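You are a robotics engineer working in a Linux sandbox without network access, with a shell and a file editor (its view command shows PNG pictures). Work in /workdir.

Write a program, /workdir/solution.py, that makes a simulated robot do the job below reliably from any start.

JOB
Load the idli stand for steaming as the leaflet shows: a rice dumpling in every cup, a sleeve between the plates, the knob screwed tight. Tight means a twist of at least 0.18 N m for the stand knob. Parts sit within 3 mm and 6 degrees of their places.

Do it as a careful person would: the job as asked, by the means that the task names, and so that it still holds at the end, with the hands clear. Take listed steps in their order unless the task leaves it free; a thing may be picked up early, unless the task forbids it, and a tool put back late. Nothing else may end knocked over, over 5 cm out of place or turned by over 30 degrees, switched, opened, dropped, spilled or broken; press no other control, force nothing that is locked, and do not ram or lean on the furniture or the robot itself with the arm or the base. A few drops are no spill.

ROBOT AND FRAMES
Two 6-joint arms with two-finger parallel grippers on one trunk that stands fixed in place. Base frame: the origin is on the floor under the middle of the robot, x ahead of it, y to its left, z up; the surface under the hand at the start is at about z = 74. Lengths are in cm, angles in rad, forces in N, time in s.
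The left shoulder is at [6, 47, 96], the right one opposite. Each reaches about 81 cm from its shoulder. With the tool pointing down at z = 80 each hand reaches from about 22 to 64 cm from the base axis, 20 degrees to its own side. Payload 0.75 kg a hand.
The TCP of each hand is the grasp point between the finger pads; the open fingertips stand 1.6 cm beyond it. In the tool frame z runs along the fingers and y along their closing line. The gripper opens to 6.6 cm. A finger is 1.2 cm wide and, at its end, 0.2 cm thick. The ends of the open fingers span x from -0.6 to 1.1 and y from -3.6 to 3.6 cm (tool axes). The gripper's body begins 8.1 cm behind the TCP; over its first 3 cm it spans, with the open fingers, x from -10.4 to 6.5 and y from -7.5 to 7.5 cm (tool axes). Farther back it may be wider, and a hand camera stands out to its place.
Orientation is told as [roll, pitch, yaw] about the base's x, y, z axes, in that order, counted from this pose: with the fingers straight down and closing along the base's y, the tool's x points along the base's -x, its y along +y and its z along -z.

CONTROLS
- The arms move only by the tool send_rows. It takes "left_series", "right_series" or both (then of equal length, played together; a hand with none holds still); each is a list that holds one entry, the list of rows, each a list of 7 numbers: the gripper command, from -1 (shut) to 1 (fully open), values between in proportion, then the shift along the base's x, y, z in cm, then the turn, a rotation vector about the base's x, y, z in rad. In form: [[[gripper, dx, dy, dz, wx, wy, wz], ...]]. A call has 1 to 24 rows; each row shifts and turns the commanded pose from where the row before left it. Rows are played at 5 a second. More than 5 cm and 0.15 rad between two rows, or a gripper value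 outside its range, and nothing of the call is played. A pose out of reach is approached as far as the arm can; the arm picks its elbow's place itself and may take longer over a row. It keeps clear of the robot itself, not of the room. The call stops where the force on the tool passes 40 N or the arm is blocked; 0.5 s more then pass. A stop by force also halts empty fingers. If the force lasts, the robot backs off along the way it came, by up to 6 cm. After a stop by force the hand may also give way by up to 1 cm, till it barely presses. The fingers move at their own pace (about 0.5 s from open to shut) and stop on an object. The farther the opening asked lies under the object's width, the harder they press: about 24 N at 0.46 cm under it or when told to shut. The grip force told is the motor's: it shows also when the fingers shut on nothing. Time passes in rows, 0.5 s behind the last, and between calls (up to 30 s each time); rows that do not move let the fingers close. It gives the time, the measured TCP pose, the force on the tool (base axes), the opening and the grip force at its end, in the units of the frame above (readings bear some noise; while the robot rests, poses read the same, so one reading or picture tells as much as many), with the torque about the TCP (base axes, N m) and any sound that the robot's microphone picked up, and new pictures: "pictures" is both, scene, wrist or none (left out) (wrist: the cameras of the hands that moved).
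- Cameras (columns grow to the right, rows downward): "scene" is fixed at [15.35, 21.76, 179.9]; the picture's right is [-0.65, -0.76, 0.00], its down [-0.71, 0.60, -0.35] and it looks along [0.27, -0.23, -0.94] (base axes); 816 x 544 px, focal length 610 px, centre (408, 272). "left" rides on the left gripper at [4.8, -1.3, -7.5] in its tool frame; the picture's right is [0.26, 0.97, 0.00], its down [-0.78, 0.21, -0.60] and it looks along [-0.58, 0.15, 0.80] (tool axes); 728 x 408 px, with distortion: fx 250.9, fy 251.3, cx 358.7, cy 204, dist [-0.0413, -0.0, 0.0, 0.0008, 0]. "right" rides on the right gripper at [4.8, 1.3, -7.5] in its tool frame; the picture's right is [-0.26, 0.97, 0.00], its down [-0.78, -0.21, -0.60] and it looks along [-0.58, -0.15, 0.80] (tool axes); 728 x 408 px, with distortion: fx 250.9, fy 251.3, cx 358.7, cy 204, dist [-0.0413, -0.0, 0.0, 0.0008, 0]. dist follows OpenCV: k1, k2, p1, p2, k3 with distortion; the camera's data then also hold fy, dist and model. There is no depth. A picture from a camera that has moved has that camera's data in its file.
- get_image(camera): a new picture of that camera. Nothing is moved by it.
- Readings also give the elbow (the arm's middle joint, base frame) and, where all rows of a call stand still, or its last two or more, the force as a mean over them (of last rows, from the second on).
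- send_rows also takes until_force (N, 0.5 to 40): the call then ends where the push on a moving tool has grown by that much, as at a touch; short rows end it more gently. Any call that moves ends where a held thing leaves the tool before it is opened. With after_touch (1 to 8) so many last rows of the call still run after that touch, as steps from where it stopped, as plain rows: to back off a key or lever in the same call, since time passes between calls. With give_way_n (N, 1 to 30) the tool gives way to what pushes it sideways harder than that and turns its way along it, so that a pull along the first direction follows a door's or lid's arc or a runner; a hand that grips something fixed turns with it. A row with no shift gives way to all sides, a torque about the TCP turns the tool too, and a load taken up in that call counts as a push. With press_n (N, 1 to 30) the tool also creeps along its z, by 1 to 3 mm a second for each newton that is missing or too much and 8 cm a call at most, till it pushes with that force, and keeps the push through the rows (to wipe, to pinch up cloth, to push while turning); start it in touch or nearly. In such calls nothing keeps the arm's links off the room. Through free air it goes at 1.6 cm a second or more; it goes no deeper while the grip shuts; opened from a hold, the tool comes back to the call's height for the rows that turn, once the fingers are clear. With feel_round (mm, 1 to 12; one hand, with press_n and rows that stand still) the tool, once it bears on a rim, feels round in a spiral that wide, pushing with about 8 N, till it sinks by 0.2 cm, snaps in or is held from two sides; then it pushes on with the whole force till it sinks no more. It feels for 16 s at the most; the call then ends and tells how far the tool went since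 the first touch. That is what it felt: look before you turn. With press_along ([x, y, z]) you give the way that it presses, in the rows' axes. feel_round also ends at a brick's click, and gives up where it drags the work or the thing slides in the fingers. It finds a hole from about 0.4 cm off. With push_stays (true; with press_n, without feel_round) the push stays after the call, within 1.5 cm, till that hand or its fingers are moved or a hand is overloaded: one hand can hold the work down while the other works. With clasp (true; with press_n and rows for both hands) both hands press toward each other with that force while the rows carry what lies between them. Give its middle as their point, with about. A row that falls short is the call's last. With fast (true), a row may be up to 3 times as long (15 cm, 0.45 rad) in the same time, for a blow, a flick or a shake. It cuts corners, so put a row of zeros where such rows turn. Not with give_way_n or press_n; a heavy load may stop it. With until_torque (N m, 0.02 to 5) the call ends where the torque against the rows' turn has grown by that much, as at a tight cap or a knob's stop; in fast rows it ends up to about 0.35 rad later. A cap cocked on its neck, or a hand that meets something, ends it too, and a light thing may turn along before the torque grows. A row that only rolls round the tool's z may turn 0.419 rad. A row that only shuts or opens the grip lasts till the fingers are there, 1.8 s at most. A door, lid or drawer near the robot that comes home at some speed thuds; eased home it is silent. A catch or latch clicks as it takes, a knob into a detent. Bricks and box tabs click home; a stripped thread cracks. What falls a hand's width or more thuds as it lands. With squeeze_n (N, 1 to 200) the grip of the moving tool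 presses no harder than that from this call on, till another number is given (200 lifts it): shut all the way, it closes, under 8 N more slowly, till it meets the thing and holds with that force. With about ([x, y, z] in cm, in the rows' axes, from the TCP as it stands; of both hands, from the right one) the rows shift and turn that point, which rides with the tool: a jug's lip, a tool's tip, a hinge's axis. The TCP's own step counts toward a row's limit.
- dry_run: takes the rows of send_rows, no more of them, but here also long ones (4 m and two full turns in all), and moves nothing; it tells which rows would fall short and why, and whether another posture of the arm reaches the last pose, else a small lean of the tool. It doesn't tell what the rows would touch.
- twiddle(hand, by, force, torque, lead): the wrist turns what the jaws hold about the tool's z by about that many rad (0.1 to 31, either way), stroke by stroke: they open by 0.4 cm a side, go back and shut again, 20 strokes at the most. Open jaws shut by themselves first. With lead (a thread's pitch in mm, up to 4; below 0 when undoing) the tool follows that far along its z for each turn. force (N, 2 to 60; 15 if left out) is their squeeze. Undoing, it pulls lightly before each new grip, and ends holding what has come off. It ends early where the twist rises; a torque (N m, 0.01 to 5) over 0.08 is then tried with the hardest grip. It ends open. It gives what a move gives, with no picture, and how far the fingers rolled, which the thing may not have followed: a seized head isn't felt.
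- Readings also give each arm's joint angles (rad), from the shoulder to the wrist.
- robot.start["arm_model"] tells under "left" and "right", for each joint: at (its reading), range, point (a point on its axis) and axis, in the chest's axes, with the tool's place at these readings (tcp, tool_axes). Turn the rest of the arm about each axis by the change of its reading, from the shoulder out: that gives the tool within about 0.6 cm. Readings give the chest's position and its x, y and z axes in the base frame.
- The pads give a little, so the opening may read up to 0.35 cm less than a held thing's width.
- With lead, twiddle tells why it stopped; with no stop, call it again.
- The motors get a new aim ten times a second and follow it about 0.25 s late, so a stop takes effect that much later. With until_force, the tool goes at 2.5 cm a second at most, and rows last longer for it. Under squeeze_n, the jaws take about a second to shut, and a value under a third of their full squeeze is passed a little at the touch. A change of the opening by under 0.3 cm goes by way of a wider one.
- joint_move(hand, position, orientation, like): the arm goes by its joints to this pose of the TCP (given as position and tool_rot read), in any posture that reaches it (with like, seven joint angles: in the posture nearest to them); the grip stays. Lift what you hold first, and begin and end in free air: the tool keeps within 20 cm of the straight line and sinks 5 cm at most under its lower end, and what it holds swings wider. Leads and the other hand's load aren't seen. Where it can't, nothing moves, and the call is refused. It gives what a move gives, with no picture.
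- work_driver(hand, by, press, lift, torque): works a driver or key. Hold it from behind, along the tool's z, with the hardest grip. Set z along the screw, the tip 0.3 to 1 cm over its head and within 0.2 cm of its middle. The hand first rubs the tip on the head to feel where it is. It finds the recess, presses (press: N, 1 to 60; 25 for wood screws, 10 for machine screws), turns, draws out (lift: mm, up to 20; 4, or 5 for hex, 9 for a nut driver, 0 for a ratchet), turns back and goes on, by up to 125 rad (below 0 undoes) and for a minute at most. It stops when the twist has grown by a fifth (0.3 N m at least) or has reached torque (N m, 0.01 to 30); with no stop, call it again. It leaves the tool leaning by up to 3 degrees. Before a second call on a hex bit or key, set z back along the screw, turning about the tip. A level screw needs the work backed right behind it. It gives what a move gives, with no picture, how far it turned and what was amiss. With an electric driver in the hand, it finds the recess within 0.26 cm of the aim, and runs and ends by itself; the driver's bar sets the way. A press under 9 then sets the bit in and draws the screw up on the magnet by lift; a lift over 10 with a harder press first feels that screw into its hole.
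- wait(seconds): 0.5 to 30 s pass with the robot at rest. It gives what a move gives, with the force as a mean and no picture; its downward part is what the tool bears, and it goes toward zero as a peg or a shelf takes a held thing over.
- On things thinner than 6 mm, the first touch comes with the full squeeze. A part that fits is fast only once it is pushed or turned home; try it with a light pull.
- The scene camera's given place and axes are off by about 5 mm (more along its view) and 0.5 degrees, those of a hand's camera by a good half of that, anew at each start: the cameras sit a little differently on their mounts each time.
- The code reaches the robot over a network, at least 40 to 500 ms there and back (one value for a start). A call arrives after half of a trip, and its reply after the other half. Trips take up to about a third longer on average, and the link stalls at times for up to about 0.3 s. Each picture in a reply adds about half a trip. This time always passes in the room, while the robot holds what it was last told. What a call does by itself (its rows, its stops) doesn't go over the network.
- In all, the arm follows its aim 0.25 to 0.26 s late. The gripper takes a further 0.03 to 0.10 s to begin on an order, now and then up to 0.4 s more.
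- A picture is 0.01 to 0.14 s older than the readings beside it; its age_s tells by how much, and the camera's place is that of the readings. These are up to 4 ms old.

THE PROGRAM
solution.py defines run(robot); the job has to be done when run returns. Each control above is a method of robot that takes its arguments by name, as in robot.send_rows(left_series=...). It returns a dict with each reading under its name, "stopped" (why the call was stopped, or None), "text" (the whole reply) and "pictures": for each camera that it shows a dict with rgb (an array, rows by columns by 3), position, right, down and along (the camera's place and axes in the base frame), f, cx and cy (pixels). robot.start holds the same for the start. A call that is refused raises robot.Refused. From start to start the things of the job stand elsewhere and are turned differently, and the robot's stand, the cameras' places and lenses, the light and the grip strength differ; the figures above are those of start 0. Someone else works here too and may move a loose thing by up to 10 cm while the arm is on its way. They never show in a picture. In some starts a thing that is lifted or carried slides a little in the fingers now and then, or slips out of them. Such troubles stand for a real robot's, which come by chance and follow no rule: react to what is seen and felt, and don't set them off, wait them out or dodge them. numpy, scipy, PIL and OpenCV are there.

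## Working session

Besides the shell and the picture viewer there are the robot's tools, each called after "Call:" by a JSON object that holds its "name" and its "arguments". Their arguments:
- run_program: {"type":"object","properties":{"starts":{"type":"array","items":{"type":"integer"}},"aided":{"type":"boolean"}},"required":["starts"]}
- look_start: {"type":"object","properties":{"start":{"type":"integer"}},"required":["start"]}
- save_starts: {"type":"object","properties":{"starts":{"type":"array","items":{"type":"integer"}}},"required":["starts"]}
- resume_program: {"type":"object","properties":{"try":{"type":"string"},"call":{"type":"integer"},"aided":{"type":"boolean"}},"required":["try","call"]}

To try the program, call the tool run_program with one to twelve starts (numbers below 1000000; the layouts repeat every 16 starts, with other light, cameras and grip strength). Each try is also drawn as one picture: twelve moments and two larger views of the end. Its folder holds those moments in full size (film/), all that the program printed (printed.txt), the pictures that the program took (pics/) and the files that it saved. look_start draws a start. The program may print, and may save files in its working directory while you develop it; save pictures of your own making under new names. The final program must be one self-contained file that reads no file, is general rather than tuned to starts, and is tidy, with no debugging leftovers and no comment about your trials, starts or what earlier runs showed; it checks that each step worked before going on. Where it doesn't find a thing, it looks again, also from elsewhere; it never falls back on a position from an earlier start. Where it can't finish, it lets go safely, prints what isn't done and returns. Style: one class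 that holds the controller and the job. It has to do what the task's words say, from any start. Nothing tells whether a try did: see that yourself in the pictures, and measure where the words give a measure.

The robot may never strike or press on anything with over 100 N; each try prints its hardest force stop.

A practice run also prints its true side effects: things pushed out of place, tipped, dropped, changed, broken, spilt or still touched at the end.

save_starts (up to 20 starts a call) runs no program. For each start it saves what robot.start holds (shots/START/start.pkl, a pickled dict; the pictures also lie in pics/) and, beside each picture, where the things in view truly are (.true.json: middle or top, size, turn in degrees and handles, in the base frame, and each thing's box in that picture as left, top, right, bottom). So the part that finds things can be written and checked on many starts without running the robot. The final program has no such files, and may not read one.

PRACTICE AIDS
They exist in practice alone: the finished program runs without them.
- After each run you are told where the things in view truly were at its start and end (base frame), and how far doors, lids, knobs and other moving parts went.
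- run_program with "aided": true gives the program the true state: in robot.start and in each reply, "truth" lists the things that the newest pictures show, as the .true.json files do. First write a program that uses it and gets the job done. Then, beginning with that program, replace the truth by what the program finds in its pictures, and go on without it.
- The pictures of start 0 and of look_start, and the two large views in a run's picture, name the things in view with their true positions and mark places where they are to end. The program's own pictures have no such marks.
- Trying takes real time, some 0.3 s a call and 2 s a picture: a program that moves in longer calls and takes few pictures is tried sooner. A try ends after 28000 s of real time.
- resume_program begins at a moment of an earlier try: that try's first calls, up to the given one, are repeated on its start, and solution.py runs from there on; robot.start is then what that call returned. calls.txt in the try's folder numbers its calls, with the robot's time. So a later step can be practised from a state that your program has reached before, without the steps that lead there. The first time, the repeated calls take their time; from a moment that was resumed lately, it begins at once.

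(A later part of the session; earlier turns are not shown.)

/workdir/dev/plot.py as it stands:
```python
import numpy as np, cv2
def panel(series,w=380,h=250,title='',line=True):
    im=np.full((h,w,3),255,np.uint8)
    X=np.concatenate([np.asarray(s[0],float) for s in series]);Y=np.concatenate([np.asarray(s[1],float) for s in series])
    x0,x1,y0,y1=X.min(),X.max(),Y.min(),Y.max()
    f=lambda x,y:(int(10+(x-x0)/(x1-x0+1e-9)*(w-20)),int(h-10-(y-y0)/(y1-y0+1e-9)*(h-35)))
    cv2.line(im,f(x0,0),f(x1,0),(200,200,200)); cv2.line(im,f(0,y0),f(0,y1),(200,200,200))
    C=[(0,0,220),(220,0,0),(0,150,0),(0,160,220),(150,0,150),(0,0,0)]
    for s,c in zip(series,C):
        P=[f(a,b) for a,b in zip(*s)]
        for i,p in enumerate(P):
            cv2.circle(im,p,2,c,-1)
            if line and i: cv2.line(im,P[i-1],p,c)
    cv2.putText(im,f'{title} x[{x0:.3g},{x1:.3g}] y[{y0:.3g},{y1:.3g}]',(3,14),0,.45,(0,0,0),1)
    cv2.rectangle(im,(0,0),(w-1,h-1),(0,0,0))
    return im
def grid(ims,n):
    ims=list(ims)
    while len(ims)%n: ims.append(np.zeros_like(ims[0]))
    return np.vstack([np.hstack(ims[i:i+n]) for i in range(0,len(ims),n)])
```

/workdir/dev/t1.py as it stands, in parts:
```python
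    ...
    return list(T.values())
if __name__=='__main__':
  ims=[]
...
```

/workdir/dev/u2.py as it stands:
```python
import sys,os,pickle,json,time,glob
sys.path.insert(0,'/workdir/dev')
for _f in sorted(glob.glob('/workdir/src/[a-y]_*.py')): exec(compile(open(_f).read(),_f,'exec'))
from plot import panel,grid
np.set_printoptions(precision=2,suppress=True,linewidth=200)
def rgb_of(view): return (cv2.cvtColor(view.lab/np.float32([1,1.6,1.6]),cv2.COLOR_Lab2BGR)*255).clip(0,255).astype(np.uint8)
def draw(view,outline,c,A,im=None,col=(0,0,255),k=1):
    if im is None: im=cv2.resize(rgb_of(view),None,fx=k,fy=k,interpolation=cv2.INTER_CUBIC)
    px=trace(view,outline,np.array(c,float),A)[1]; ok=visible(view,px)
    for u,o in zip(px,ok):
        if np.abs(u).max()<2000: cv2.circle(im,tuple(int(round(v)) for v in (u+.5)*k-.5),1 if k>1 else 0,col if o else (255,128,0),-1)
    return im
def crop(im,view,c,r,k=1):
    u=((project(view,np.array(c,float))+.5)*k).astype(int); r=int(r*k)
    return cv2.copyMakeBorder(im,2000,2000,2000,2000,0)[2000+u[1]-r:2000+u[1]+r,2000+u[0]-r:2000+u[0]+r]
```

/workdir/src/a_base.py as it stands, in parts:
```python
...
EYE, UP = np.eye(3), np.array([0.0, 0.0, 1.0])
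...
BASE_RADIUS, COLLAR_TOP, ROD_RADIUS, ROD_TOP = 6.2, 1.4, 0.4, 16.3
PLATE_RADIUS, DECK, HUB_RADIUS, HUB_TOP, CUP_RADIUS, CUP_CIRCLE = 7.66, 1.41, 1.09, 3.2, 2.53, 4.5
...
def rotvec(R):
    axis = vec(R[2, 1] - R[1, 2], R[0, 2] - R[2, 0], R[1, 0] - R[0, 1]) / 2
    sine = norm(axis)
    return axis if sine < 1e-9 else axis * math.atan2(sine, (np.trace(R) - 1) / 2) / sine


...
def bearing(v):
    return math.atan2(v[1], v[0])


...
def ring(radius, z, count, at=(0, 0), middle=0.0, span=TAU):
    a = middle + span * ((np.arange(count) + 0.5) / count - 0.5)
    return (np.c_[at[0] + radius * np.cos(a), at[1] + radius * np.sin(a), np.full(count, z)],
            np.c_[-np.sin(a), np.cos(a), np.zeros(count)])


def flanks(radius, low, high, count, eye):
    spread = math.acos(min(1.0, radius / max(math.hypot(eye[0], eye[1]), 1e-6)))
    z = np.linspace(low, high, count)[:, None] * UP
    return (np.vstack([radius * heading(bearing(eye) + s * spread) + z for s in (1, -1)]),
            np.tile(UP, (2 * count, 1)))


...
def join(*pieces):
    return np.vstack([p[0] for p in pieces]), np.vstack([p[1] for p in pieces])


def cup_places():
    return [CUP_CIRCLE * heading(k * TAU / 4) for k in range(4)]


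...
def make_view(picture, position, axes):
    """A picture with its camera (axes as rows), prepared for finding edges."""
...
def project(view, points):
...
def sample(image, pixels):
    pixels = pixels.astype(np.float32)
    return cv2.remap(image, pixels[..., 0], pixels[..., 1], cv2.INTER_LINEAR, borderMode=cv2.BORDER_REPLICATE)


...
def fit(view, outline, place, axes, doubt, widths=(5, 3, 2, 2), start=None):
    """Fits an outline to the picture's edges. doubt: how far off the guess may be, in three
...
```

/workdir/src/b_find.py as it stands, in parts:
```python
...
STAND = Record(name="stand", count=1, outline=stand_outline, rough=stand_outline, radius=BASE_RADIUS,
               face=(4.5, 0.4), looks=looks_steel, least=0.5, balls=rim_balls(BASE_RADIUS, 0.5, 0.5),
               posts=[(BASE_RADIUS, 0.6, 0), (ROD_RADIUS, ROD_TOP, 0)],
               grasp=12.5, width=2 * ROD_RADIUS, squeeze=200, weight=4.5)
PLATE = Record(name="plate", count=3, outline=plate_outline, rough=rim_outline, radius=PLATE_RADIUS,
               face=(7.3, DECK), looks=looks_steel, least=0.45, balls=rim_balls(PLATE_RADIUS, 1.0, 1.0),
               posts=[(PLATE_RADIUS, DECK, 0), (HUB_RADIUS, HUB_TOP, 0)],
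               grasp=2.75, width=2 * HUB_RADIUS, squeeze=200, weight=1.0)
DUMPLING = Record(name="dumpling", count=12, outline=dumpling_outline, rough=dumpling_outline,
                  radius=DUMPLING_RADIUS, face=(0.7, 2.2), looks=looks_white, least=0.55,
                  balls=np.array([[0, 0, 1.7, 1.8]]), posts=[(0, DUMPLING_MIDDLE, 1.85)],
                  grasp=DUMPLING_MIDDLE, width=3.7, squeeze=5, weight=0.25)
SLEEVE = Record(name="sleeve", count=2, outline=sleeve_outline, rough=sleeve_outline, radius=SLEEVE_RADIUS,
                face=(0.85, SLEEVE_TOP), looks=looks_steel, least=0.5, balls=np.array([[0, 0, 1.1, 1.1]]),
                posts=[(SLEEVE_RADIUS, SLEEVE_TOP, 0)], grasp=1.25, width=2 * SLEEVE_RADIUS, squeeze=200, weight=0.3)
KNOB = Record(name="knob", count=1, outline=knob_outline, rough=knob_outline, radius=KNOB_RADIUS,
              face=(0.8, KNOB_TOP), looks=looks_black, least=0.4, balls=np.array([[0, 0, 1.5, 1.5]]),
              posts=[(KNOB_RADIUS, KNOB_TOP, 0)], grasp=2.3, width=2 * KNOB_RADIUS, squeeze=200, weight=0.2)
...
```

Call:
{"name": "run_program", "arguments": {"starts": [1,4], "aided": true}}

```text
start 1: the program ran to its end; ended at 128 s after 62 calls; force stops 0; side effects: is plate0 is still touched; picture: runs/007_start1/film.png
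truly, at the start (base frame, cm): idli stand middle [54.2, 16.6, 82.2], turned -86.0 degrees; idli plate middle [48.5, 52.5, 76.5], turned 90.0 degrees; rice dumpling middle [44.0, -0.4, 76.6], turned 88.0 degrees; rice dumpling middle [44.0, -6.8, 76.6], turned 138.0 degrees; rice dumpling middle [43.4, -13.2, 76.6], turned -172.0 degrees; rice dumpling middle [43.5, -19.6, 76.6], turned -122.0 degrees; spacer sleeve middle [63.1, -3.8, 75.8], turned -91.0 degrees; idli plate middle [48.5, 35.5, 76.5], turned 107.0 degrees; rice dumpling middle [50.4, -1.0, 76.6], turned 108.0 degrees; rice dumpling middle [50.5, -7.4, 76.6], turned 158.0 degrees; rice dumpling middle [49.9, -13.8, 76.6], turned -152.0 degrees; rice dumpling middle [51.3, -21.8, 76.6], turned 31.0 degrees; spacer sleeve middle [64.7, -9.7, 75.8], turned 88.0 degrees; idli plate middle [62.7, 44.0, 76.5], turned 124.0 degrees; rice dumpling middle [56.9, -1.6, 76.6], turned 128.0 degrees; rice dumpling middle [57.0, -8.0, 76.6], turned 178.0 degrees
truly, at the end (base frame, cm): idli stand middle [29.7, 0.1, 82.2], turned -107.0 degrees; idli plate middle [29.8, 0.7, 92.9], turned 65.0 degrees; rice dumpling middle [44.0, -0.4, 76.6], turned 88.0 degrees; rice dumpling middle [44.0, -6.8, 76.6], turned 138.0 degrees; rice dumpling middle [43.4, -13.2, 76.6], turned -172.0 degrees; rice dumpling middle [43.5, -19.6, 76.6], turned -122.0 degrees; spacer sleeve middle [63.1, -3.8, 75.8], turned -91.0 degrees; idli plate middle [48.5, 35.5, 76.5], turned 107.0 degrees; rice dumpling middle [50.4, -1.0, 76.6], turned 108.0 degrees; rice dumpling middle [50.5, -7.4, 76.6], turned 158.0 degrees; rice dumpling middle [49.9, -13.8, 76.6], turned -152.0 degrees; rice dumpling middle [51.3, -21.8, 76.6],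 turned 31.0 degrees; spacer sleeve middle [64.7, -9.7, 75.8], turned 88.0 degrees; idli plate middle [62.7, 44.0, 76.5], turned 124.0 degrees; rice dumpling middle [56.9, -1.6, 76.6], turned 128.0 degrees; rice dumpling middle [57.0, -8.0, 76.6], turned 178.0 degrees
9', [0.2, 0.3, -0.0])
    #31 move l [54.21 16.57 86.92] err [-0.03 -0.01 -0.04] [ 0.1  0.2 -0. ] F [-0.9, -0.4, -0.1] w 3.03
   took stand [54.24 16.48 73.93] yaw -72 tilt 48 w 0.72 [(54.3, 16.6, 84.7, -86.0, 0)]
    #38 move l [30.01  0.18 87.66] err [-0.08 -0.02 -0.14] [ 0.1 -0.4 -0.3] F [1.1, -0.7, -4.0] w 0.72
    #39 move l [30.01  0.18 86.81] err [-0.08  0.11 -0.01] [ 0.3  0.  -0.2] F [-0.1, -0.6, -4.4] w 0.72
    #43 stand [30.  0. 74.] ('d', [-0.16, 0.18, -0.2], 'q 0.77 seen 0.82', [0.1, 0.2, 0.0])
[29.84  0.18 74.  ] [(29.7, 0.1, 82.2, -107.0, 0)]
== #43 t=84 plate
    #46 plate [48.86 52.24 74.65] ('d', [-0.08, -0.01, 0.3], 'q 0.77 seen 0.79', [0.2, 0.1, 44.7])
    #46 plate [48.79 52.17 74.9 ] ('d', [-0.01, 0.06, 0.05], 'q 0.77 seen 0.79', [0.3, 0.1, 44.7])
    #48 move l [48.74 52.58 78.58] err [-0.01 -0.09 -0.  ] [0.  0.2 0. ] F [0.7, 0.5, -0.3] w 4.33
   took plate [48.78 52.23 74.95] yaw -83 tilt 40 w 2.11 [(48.3, 52.6, 79.2, 90.0, 0)]
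    #53 plate [29.96  0.32 93.05] ('d', [-0.0, -0.26, -0.11], 'q 0.66 seen 0.56', [-0.0, -0.4, 20.2])
    #54 move l [29.94  0.68 94.65] err [ 0.08 -0.11 -0.06] [-0.  -0.3 -0.1] F [1.3, -0.8, -1.1] w 2.11
    #56 plate [29.93  0.08 90.85] ('d', [-0.08, 0.66, 0.34], 'q 0.83 seen 0.71', [-0.3, 0.1, 19.5])
    #56 rod [29.84  0.18 90.3 ] ('d', [-0.02, 0.02, 0.0], 'q 0.85 seen 0.31', [-0.0, -0.0, -0.0])
    #59 plate [29.93  0.08 90.87] ('d', [-0.1, 0.54, 0.38], 'q 0.72 seen 0.73', [-0.2, -0.2, 20.0])
    #59 rod [29.84  0.18 90.3 ] None
    #62 plate [29.92  0.11 90.93] ('d', [-0.14, 0.63, 0.29], 'q 0.85 seen 0.71', [-0.4, 0.2, 19.5])
    #62 rod [29.84  0.18 90.3 ] ('d', [0.06, 0.05, 0.0], 'q 0.80 seen 0.25', [-0.0, -0.0, -0.0])
Traceback (most recent call last):
  File "solution.py", line 1216, in run
    mark(x,'plate'); x.add_plate(); x.overview(); print(tr(x,'stand'),tr(x,'plate'),x.stack[-1].place,np.degrees(rotvec(x.stack[-1].axes)))
                     ~~~~~~~~~~~^^
  File "solution.py", line 1100, in add_plate
    self.slide_on(arm, rz(yaw) @ arm.held.turn.T)
    ~~~~~~~~~~~~~^^^^^^^^^^^^^^^^^^^^^^^^^^^^^^^^
  File "solution.py", line 1053, in slide_on
    seat = self.thread(arm, R, 1.3)
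  File "solution.py", line 1043, in thread
    shift = self.misalignment(arm)
  File "solution.py", line 1186, in f
    r=g(self,*a,**k)
  File "solution.py", line 1036, in misalignment
    raise RuntimeError("the rod's end is not to be seen from two sides")
RuntimeError: the rod's end is not to be seen from two sides

start 4: the program ran to its end; ended at 83 s after 38 calls; force stops 0; side effects: is stand is still touched; picture: runs/007_start4/film.png
truly, at the start (base frame, cm): idli stand middle [53.1, 6.3, 82.2], turned -90.0 degrees; idli plate middle [48.5, 42.5, 76.5], turned 90.0 degrees; rice dumpling middle [43.5, -9.5, 76.6], turned 91.0 degrees; rice dumpling middle [43.9, -15.9, 76.6], turned 141.0 degrees; rice dumpling middle [43.7, -22.3, 76.6], turned -169.0 degrees; rice dumpling middle [44.2, -28.7, 76.6], turned -119.0 degrees; spacer sleeve middle [63.9, -8.6, 75.8], turned 133.0 degrees; idli plate middle [48.5, 25.5, 76.5], turned 107.0 degrees; rice dumpling middle [50.0, -9.7, 76.6], turned 111.0 degrees; rice dumpling middle [50.4, -16.1, 76.6], turned 161.0 degrees; rice dumpling middle [50.3, -22.5, 76.6], turned -149.0 degrees; rice dumpling middle [50.7, -28.9, 76.6], turned -99.0 degrees; spacer sleeve middle [64.8, -17.5, 75.8], turned 91.0 degrees; idli plate middle [62.7, 34.0, 76.5], turned 124.0 degrees; rice dumpling middle [56.5, -9.9, 76.6], turned 131.0 degrees; rice dumpling middle [56.9, -16.3, 76.6], turned -179.0 degrees
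truly, at the end (base frame, cm): idli stand middle [32.0, 6.7, 82.2], turned -98.0 degrees; idli plate middle [48.5, 42.5, 76.5], turned 90.0 degrees; rice dumpling middle [43.5, -9.5, 76.6], turned 91.0 degrees; rice dumpling middle [43.9, -15.9, 76.6], turned 141.0 degrees; rice dumpling middle [43.7, -22.3, 76.6], turned -169.0 degrees; rice dumpling middle [44.2, -28.7, 76.6], turned -119.0 degrees; spacer sleeve middle [63.9, -8.6, 75.8], turned 133.0 degrees; idli plate middle [48.5, 25.5, 76.5], turned 107.0 degrees; rice dumpling middle [50.0, -9.7, 76.6], turned 111.0 degrees; rice dumpling middle [50.4, -16.1, 76.6], turned 161.0 degrees; rice dumpling middle [50.3, -22.5, 76.6], turned -149.0 degrees; rice dumpling middle [50.7, -28.9, 76.6], turned -99.0 degrees; spacer sleeve middle [64.8, -17.5, 75.8], turned 91.0 degrees; idli plate middle [62.7, 34.0, 76.5], turned 124.0 degrees; rice dumpling middle [56.5, -9.9, 76.6], turned 131.0 degrees; rice dumpling middle [56.9, -16.3, 76.6], turned -179.0 degrees
[ 0.63  0.35 -0.48 -1.53 -0.51  1.4 ] [-0.16 -0.05  0.42] [-0.11  0.01  0.01] [-0.02  0.04  0.01]
[-0.2   0.14 -0.36  1.06  0.25  3.26] [ 0.43  0.04 -0.06] [ 0.12 -0.04  0.1 ] [ 0.09 -0.2   0.2 ]
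[('p', [63.0, 34.0, 75.0]), ('p', [48.9, 42.5, 74.9]), ('p', [48.8, 25.6, 74.8]), ('d', [56.7, -9.8, 74.9]), ('d', [57.1, -16.2, 74.9]), ('d', [50.2, -9.6, 74.9]), ('d', [43.9, -22.1, 75.0]), ('d', [44.3, -28.5, 74.9]), ('d', [44.1, -15.8, 74.9]), ('d', [50.6, -16.0, 74.9]), ('d', [43.7, -9.4, 74.9]), ('d', [59.2, -30.3, 74.9]), ('d', [56.9, -22.6, 74.9]), ('d', [50.4, -22.4, 74.9]), ('d', [50.8, -28.8, 74.9])] [53.42  6.42 74.  ]
== #26 t=59 stand
    #29 stand [53.42  6.42 74.  ] ('d', [-0.07, -0.27, -0.28], 'q 0.71 seen 0.46', [0.0, 0.0, 0.0])
    #29 stand [53.3   6.34 74.  ] ('d', [-0.02, 0.04, -0.05], 'q 0.72 seen 0.46', [0.1, 0.1, 0.0])
    #32 move l [53.26  6.47 86.94] err [ 0.01  0.05 -0.12] [ 0.  0. -0.] F [-1.2, 0.3, 0.3] w 2.99
   took stand [53.28  6.38 73.95] yaw -81 tilt 48 w 0.97 [(52.9, 6.6, 82.2, -90.0, 0)]
Traceback (most recent call last):
  File "solution.py", line 1215, in run
    mark(x,'stand'); x.place_stand(); print(x.stand.place,tr(x,'stand'))
                     ~~~~~~~~~~~~~^^
  File "solution.py", line 1072, in place_stand
    self.move(arm, place + 3 * UP - R @ arm.held.offset, R, within=0.6)
    ~~~~~~~~~^^^^^^^^^^^^^^^^^^^^^^^^^^^^^^^^^^^^^^^^^^^^^^^^^^^^^^^^^^
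  File "solution.py", line 1186, in f
    r=g(self,*a,**k)
  File "solution.py", line 758, in move
    self.follow(arm, segment(arm, arm.q, goal) or segment(arm, arm.q, goal, jointwise=True), speed, **options)
    ~~~~~~~~~~~^^^^^^^^^^^^^^^^^^^^^^^^^^^^^^^^^^^^^^^^^^^^^^^^^^^^^^^^^^^^^^^^^^^^^^^^^^^^^^^^^^^^^^^^^^^^^^^
  File "solution.py", line 750, in follow
    raise RuntimeError(f"the {arm.held.part.name} slipped out of the fingers")
RuntimeError: the stand slipped out of the fingers
```

```bash
cd /workdir && cat > dev/show.py <<'E'
import sys; sys.path.insert(0,'/workdir/dev')
from u2 import *
import u2
PARTS={p.name:p for p in (STAND,PLATE,DUMPLING,SLEEVE,KNOB)}
def load(run):
    V,F=pickle.load(open(f'/workdir/runs/{run}/fits.pkl','rb')); return V,F
def view_of(V,n,hidden=None):
    pic,pos,ax=V[n]; pic=dict(pic,rgb=cv2.imdecode(pic['png'],1)); v=make_view(pic,pos,ax)
    if hidden is not None: v.hidden=np.unpackbits(hidden)[:v.hidden.size].reshape(v.hidden.shape)
    return v
def overlay(V,F,n,k=1,r=None):
    fs=[f for f in F if f[0]==n]; v=view_of(V,n); im=cv2.resize(rgb_of(v),None,fx=k,fy=k,interpolation=cv2.INTER_CUBIC); im=(255*(im/255.)**.8).astype(np.uint8); c=None
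    for _,name,guess,f,hid,extra in fs:
        v=view_of(V,n,hid)
        ol=(lambda eye:flanks(ROD_RADIUS,extra-ROD_TOP+.3,-.1,40,eye)) if name=='rod' else PARTS[name].outline
        if f: draw(v,ol,f[0],f[1],im,k=k)
        else: draw(v,ol,guess,EYE,im,col=(0,255,0),k=k)
        c=(f[0] if f else guess)+(0 if name=='rod' else 1)*UP
    if r and c is not None: im=crop(im,v,c,r,k).copy()
    cv2.putText(im,str(n),(4,18),0,.6,(0,255,255),2); return im
if __name__=='__main__':
    V,F=load(sys.argv[1]); ns=[int(a) for a in sys.argv[2].split(',')]; k=float(sys.argv[3]) if len(sys.argv)>3 else 1; r=int(sys.argv[4]) if len(sys.argv)>4 else None
    ims=[overlay(V,F,n,k,r) for n in ns]; h=max(i.shape[0] for i in ims); w=max(i.shape[1] for i in ims)
    ims=[cv2.copyMakeBorder(i,0,h-i.shape[0],0,w-i.shape[1],0) for i in ims]
    cv2.imwrite('/workdir/dev/a.png',grid(ims,max(1,min(len(ims),1650//w))))
E
python3 dev/show.py 007_start1 46,53,56,59 1.1; grep -v "^  #" runs/007_start1/printed.txt | head -8
```

```text
[-0.95  0.19 -0.09  3.77 -0.78 -0.86] [-0.15 -0.06  0.08] [ 0.01  0.06 -0.  ] [ 0.11  0.03 -0.13]
[-2.28 -0.24  0.45  4.8   0.86 -2.39] [-0.24  0.09  0.29] [ 0.09 -0.01  0.03] [-0.23 -0.34  0.05]
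[('p', [62.9, 43.6, 74.9]), ('p', [48.7, 35.2, 74.9]), ('p', [48.9, 52.2, 74.7]), ('d', [56.9, -1.9, 74.9]), ('d', [43.9, -0.7, 74.9]), ('d', [50.4, -1.3, 74.9]), ('d', [43.3, -13.4, 74.9]), ('d', [49.8, -14.1, 74.8]), ('d', [58.2, -22.1, 74.9]), ('d', [56.2, -14.7, 74.9]), ('d', [43.3, -19.8, 74.9]), ('d', [56.9, -8.3, 74.9]), ('d', [50.4, -7.7, 74.8]), ('d', [43.9, -7.1, 74.9]), ('d', [51.1, -22.0, 74.9])] [54.31 16.27 74.  ]
== #26 t=55 stand
    #29 stand [54.31 16.27 74.  ] ('d', [0.06, -0.02, -0.31], 'q 0.85 seen 0.50', [0.1, 0.1, 0.0])
    #29 stand [54.28 16.45 74.  ] ('d', [-0.04, 0.03, -0.07], 'q 0.82 seen 0.49', [0.2, 0.3, -0.0])
    #31 move l [54.21 16.57 86.92] err [-0.03 -0.01 -0.04] [ 0.1  0.2 -0. ] F [-0.9, -0.4, -0.1] w 3.03
   took stand [54.24 16.48 73.93] yaw -72 tilt 48 w 0.72 [(54.3, 16.6, 84.7, -86.0, 0)]Traceback (most recent call last):
  File "/workdir/dev/show.py", line 2, in <module>
    from u2 import *
  File "/workdir/dev/u2.py", line 3, in <module>
    for _f in sorted(glob.glob('/workdir/src/[a-y]_*.py')): exec(compile(open(_f).read(),_f,'exec'))
                                                                 ~~~~~~~^^^^^^^^^^^^^^^^^^^^^^^^^^^
  File "/workdir/src/e_job.py", line 4
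    def missing(self, part):
IndentationError: unexpected indent
```

View /workdir/dev/a.png

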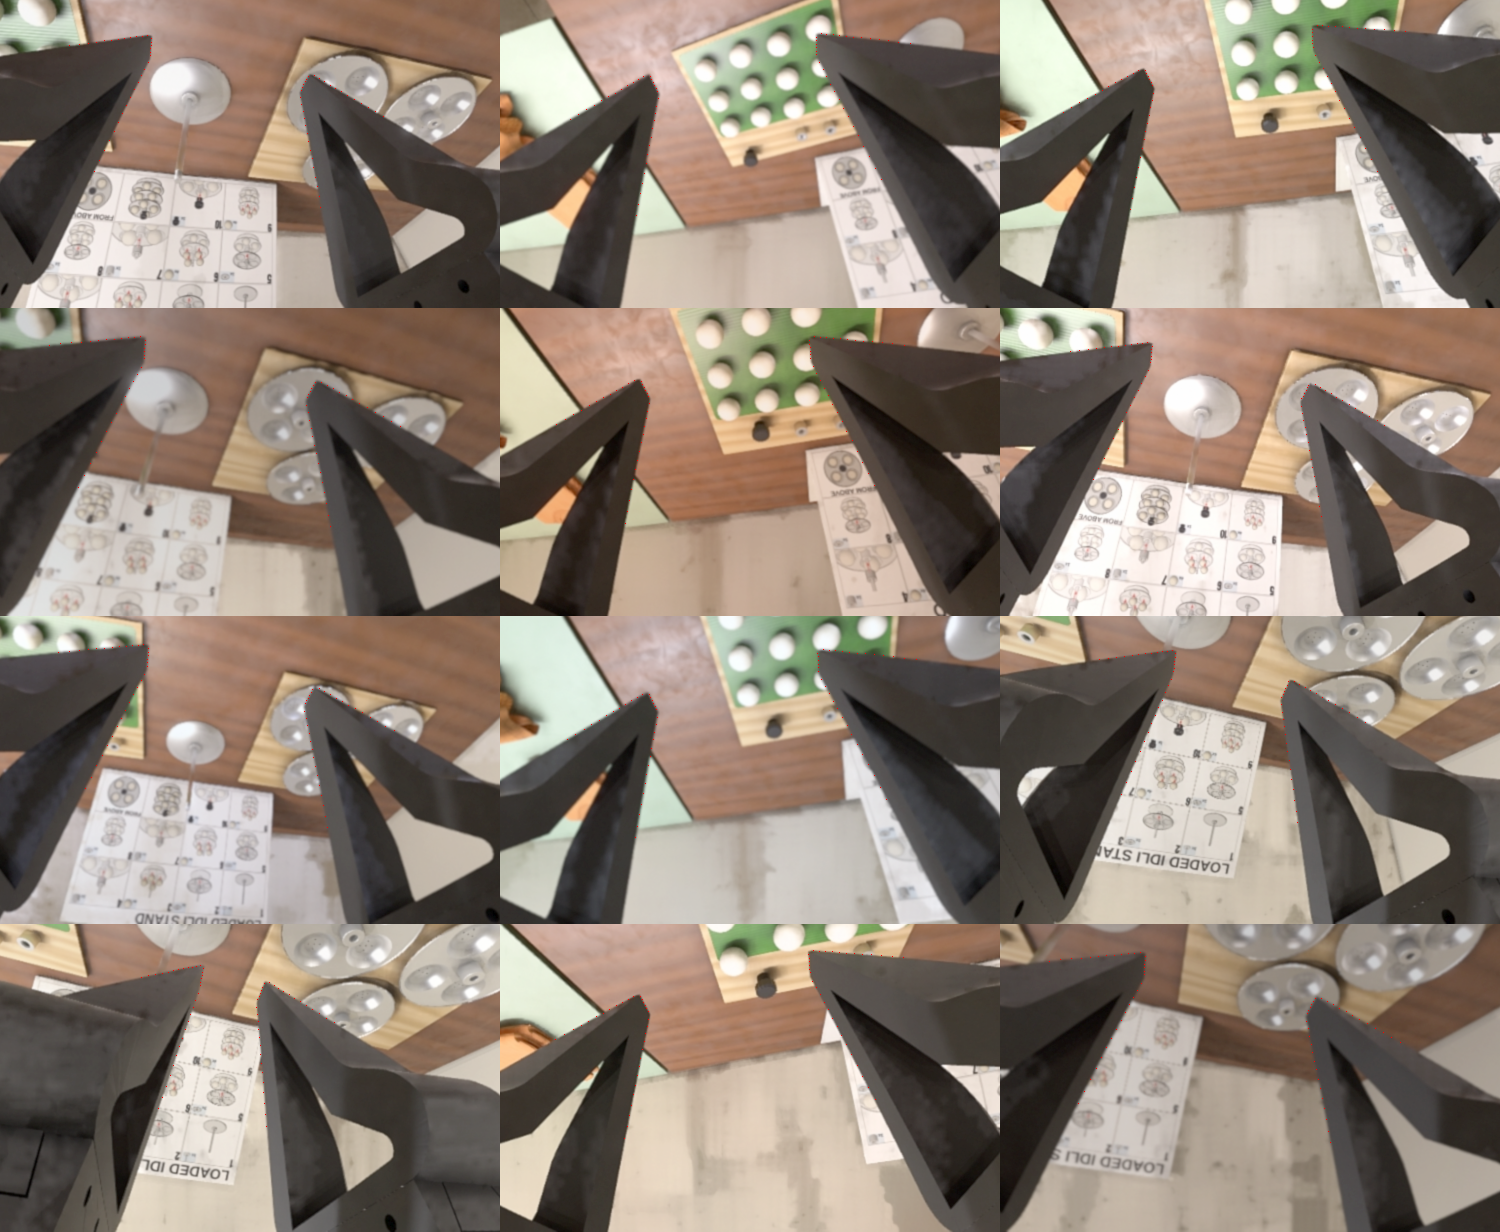

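```bash
cd /workdir && sed -i "s|^for _f in sorted.*|exec(compile(''.join(open(_f).read() for _f in sorted(glob.glob('/workdir/src/[a-y]_*.py'))),'src','exec'))|" dev/u2.py && python3 dev/show.py 007_start1 46,53,56,59 1.1
```

```text
(no output)
```

View /workdir/dev/a.png

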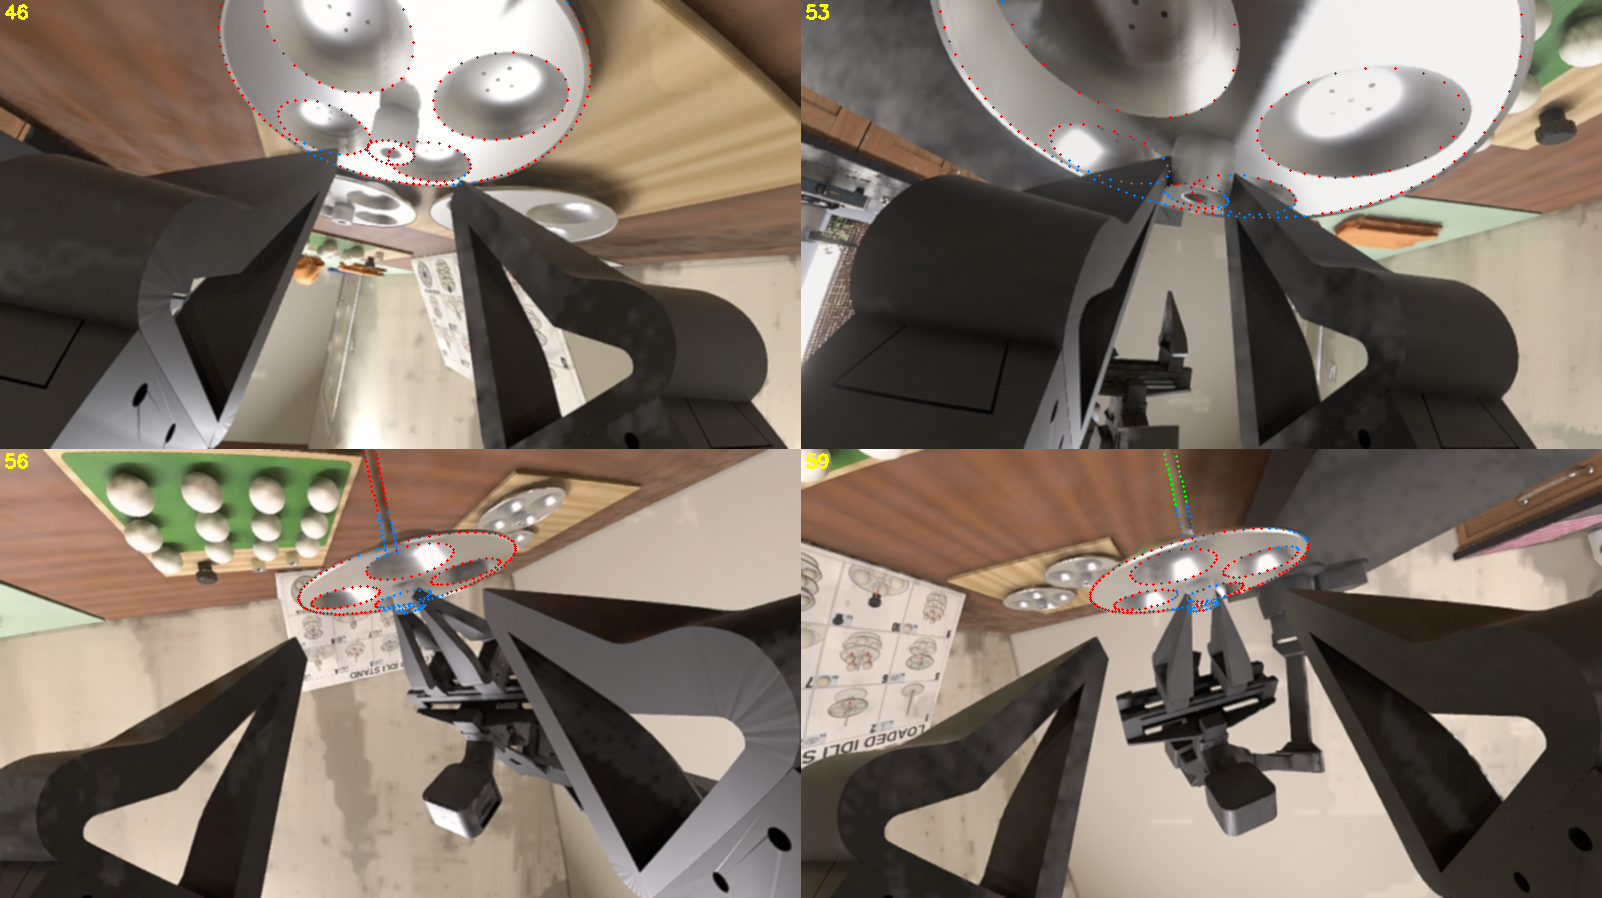

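```bash
cd /workdir && cat > dev/t8.py <<'E'
import sys; sys.path.insert(0,'/workdir/dev')
from show import *
V,F=load('007_start1')
a=overlay(V,F,53,2.6)[:560,250:1850]
b=cv2.resize(rgb_of(view_of(V,46)),None,fx=2.6,fy=2.6,interpolation=cv2.INTER_CUBIC)[:480,480:1440]
c=overlay(V,F,59,3.2)[:480,850:1490]
cv2.imwrite('dev/a.png',np.vstack([a,np.hstack([b,c])]))
E
python3 dev/t8.py
```

```text
(no output)
```

View /workdir/dev/a.png

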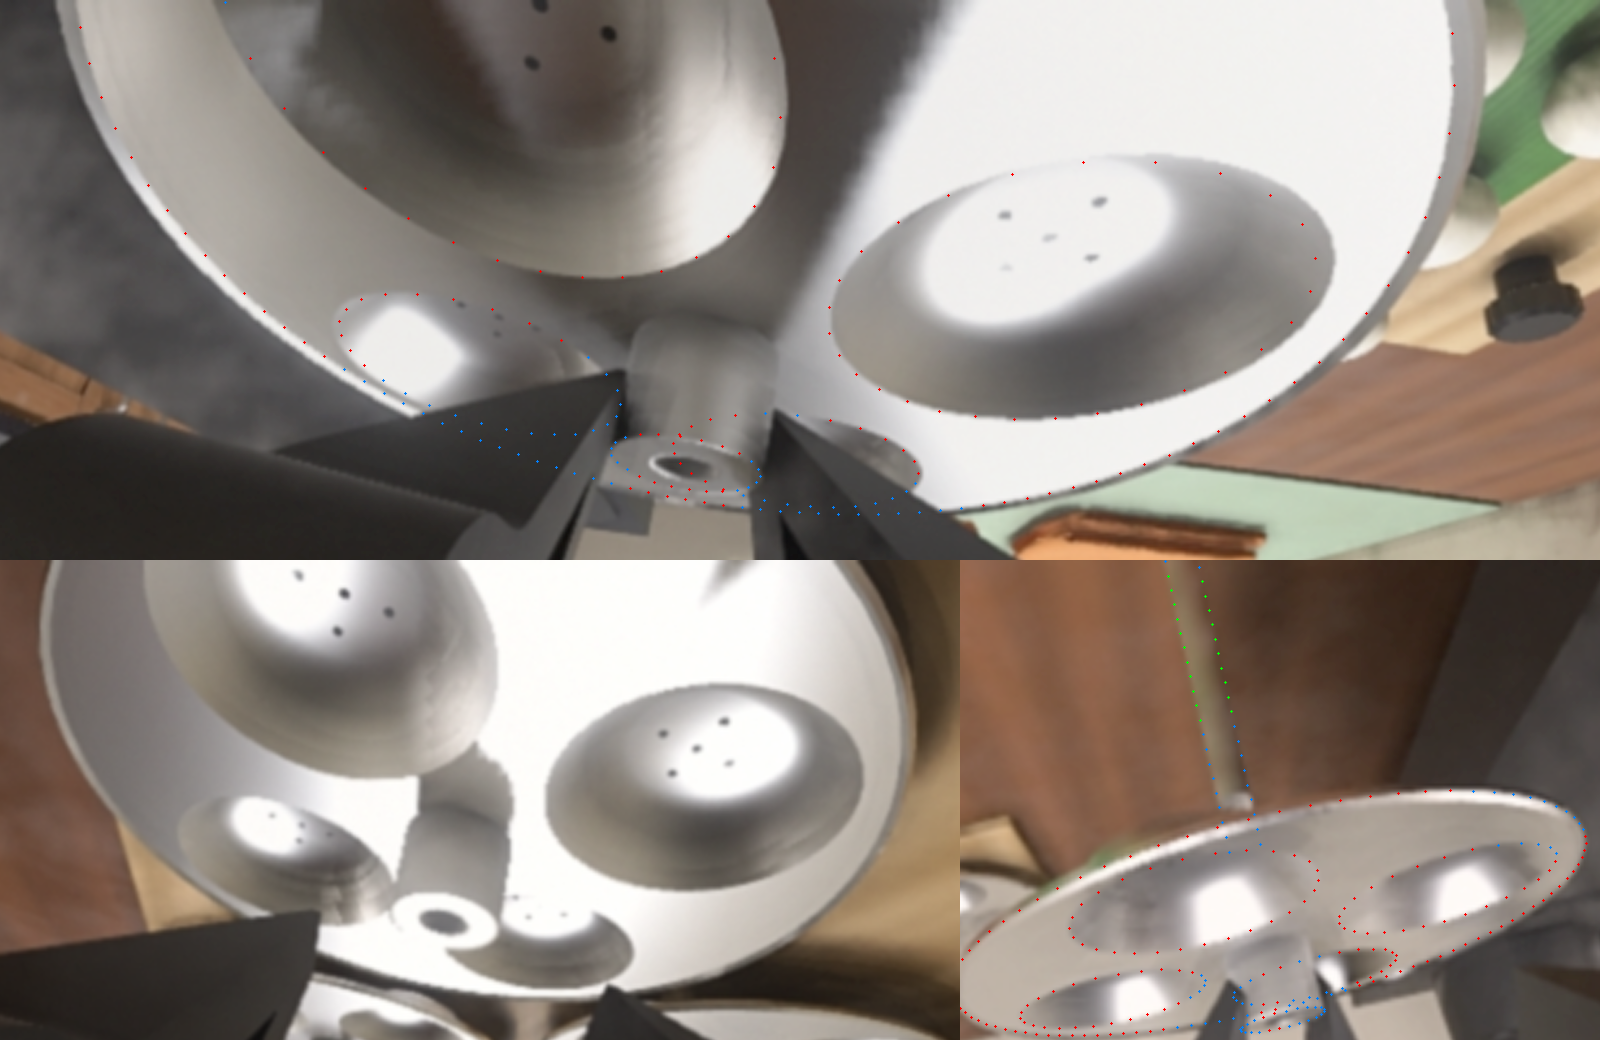

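```bash
cd /workdir && cat > dev/t8.py <<'E'
import sys; sys.path.insert(0,'/workdir/dev')
from show import *
V,F=load('007_start1')
def cups(eye): return join(*[ring(CUP_RADIUS,DECK,40,c) for c in cup_places()])
ims=[]
for n in (46,53,56,62):
    f=[f for f in F if f[0]==n and f[1]=='plate'][-1]; v=view_of(V,n,f[4]); g=f[3][0] if n!=53 else f[2]+[0,.3,.1]
    r=fit(v,cups,g,f[3][1],[.5,.5,.5,.03,.03,.1],(7,5,3,2,2)); print(n,r.place-f[2],np.degrees(rotvec(r.axes)),r.quality,np.sqrt(np.diag(r.cov))[:3])
    # unwrap radial profile at deck level
    rr=np.arange(6.9,8.2,.01); aa=np.arange(0,360,1.)+np.degrees(bearing(r.axes.T@(v.position-r.place)))
    P=np.stack([rr[:,None]*np.cos(np.radians(aa)),rr[:,None]*np.sin(np.radians(aa)),np.full((len(rr),len(aa)),DECK)],-1)@r.axes.T+r.place
    im=cv2.resize(sample(rgb_of(v),project(v,P)),None,fx=2,fy=2)
    for q in (7.4,7.6,7.8): im[int((q-6.9)*200),::8]=(0,0,255)
    ims.append(im)
cv2.imwrite('dev/a.png',grid(ims,2))
E
python3 dev/t8.py; tail -22 runs/007_start4/calls.txt | cut -c1-200
```

```text
46 [-0.01  0.05  0.04] [ 0.25  0.05 44.7 ] 0.8165870165302805 [0.01 0.02 0.01]
53 [ 0.03 -0.08 -0.02] [ 0.12 -0.23 20.  ] 0.7993873959495907 [0.01 0.01 0.01]
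56 [-0.09  0.66  0.35] [-0.32 -0.15 19.41] 0.8139623216361054 [0.08 0.04 0.02]
62 [-0.08  0.64  0.28] [-0.53 -0.   19.36] 0.8642898309426229 [0.08 0.02 0.02]
17 40.8 s send_rows
18 41.2 s get_image
19 44.2 s send_rows
20 44.8 s get_image
21 51.2 s send_rows
22 51.6 s get_image
23 54.8 s send_rows
24 55.1 s get_image
25 59.2 s send_rows
26 59.6 s get_image
27 63.5 s send_rows
28 67.6 s send_rows
29 68.0 s get_image
30 69.5 s send_rows
31 71.8 s send_rows
32 73.4 s send_rows
33 74.7 s send_rows
34 76.4 s send_rows
35 79.4 s send_rows
36 80.5 s send_rows
37 81.6 s send_rows
38 82.6 s send_rows
```

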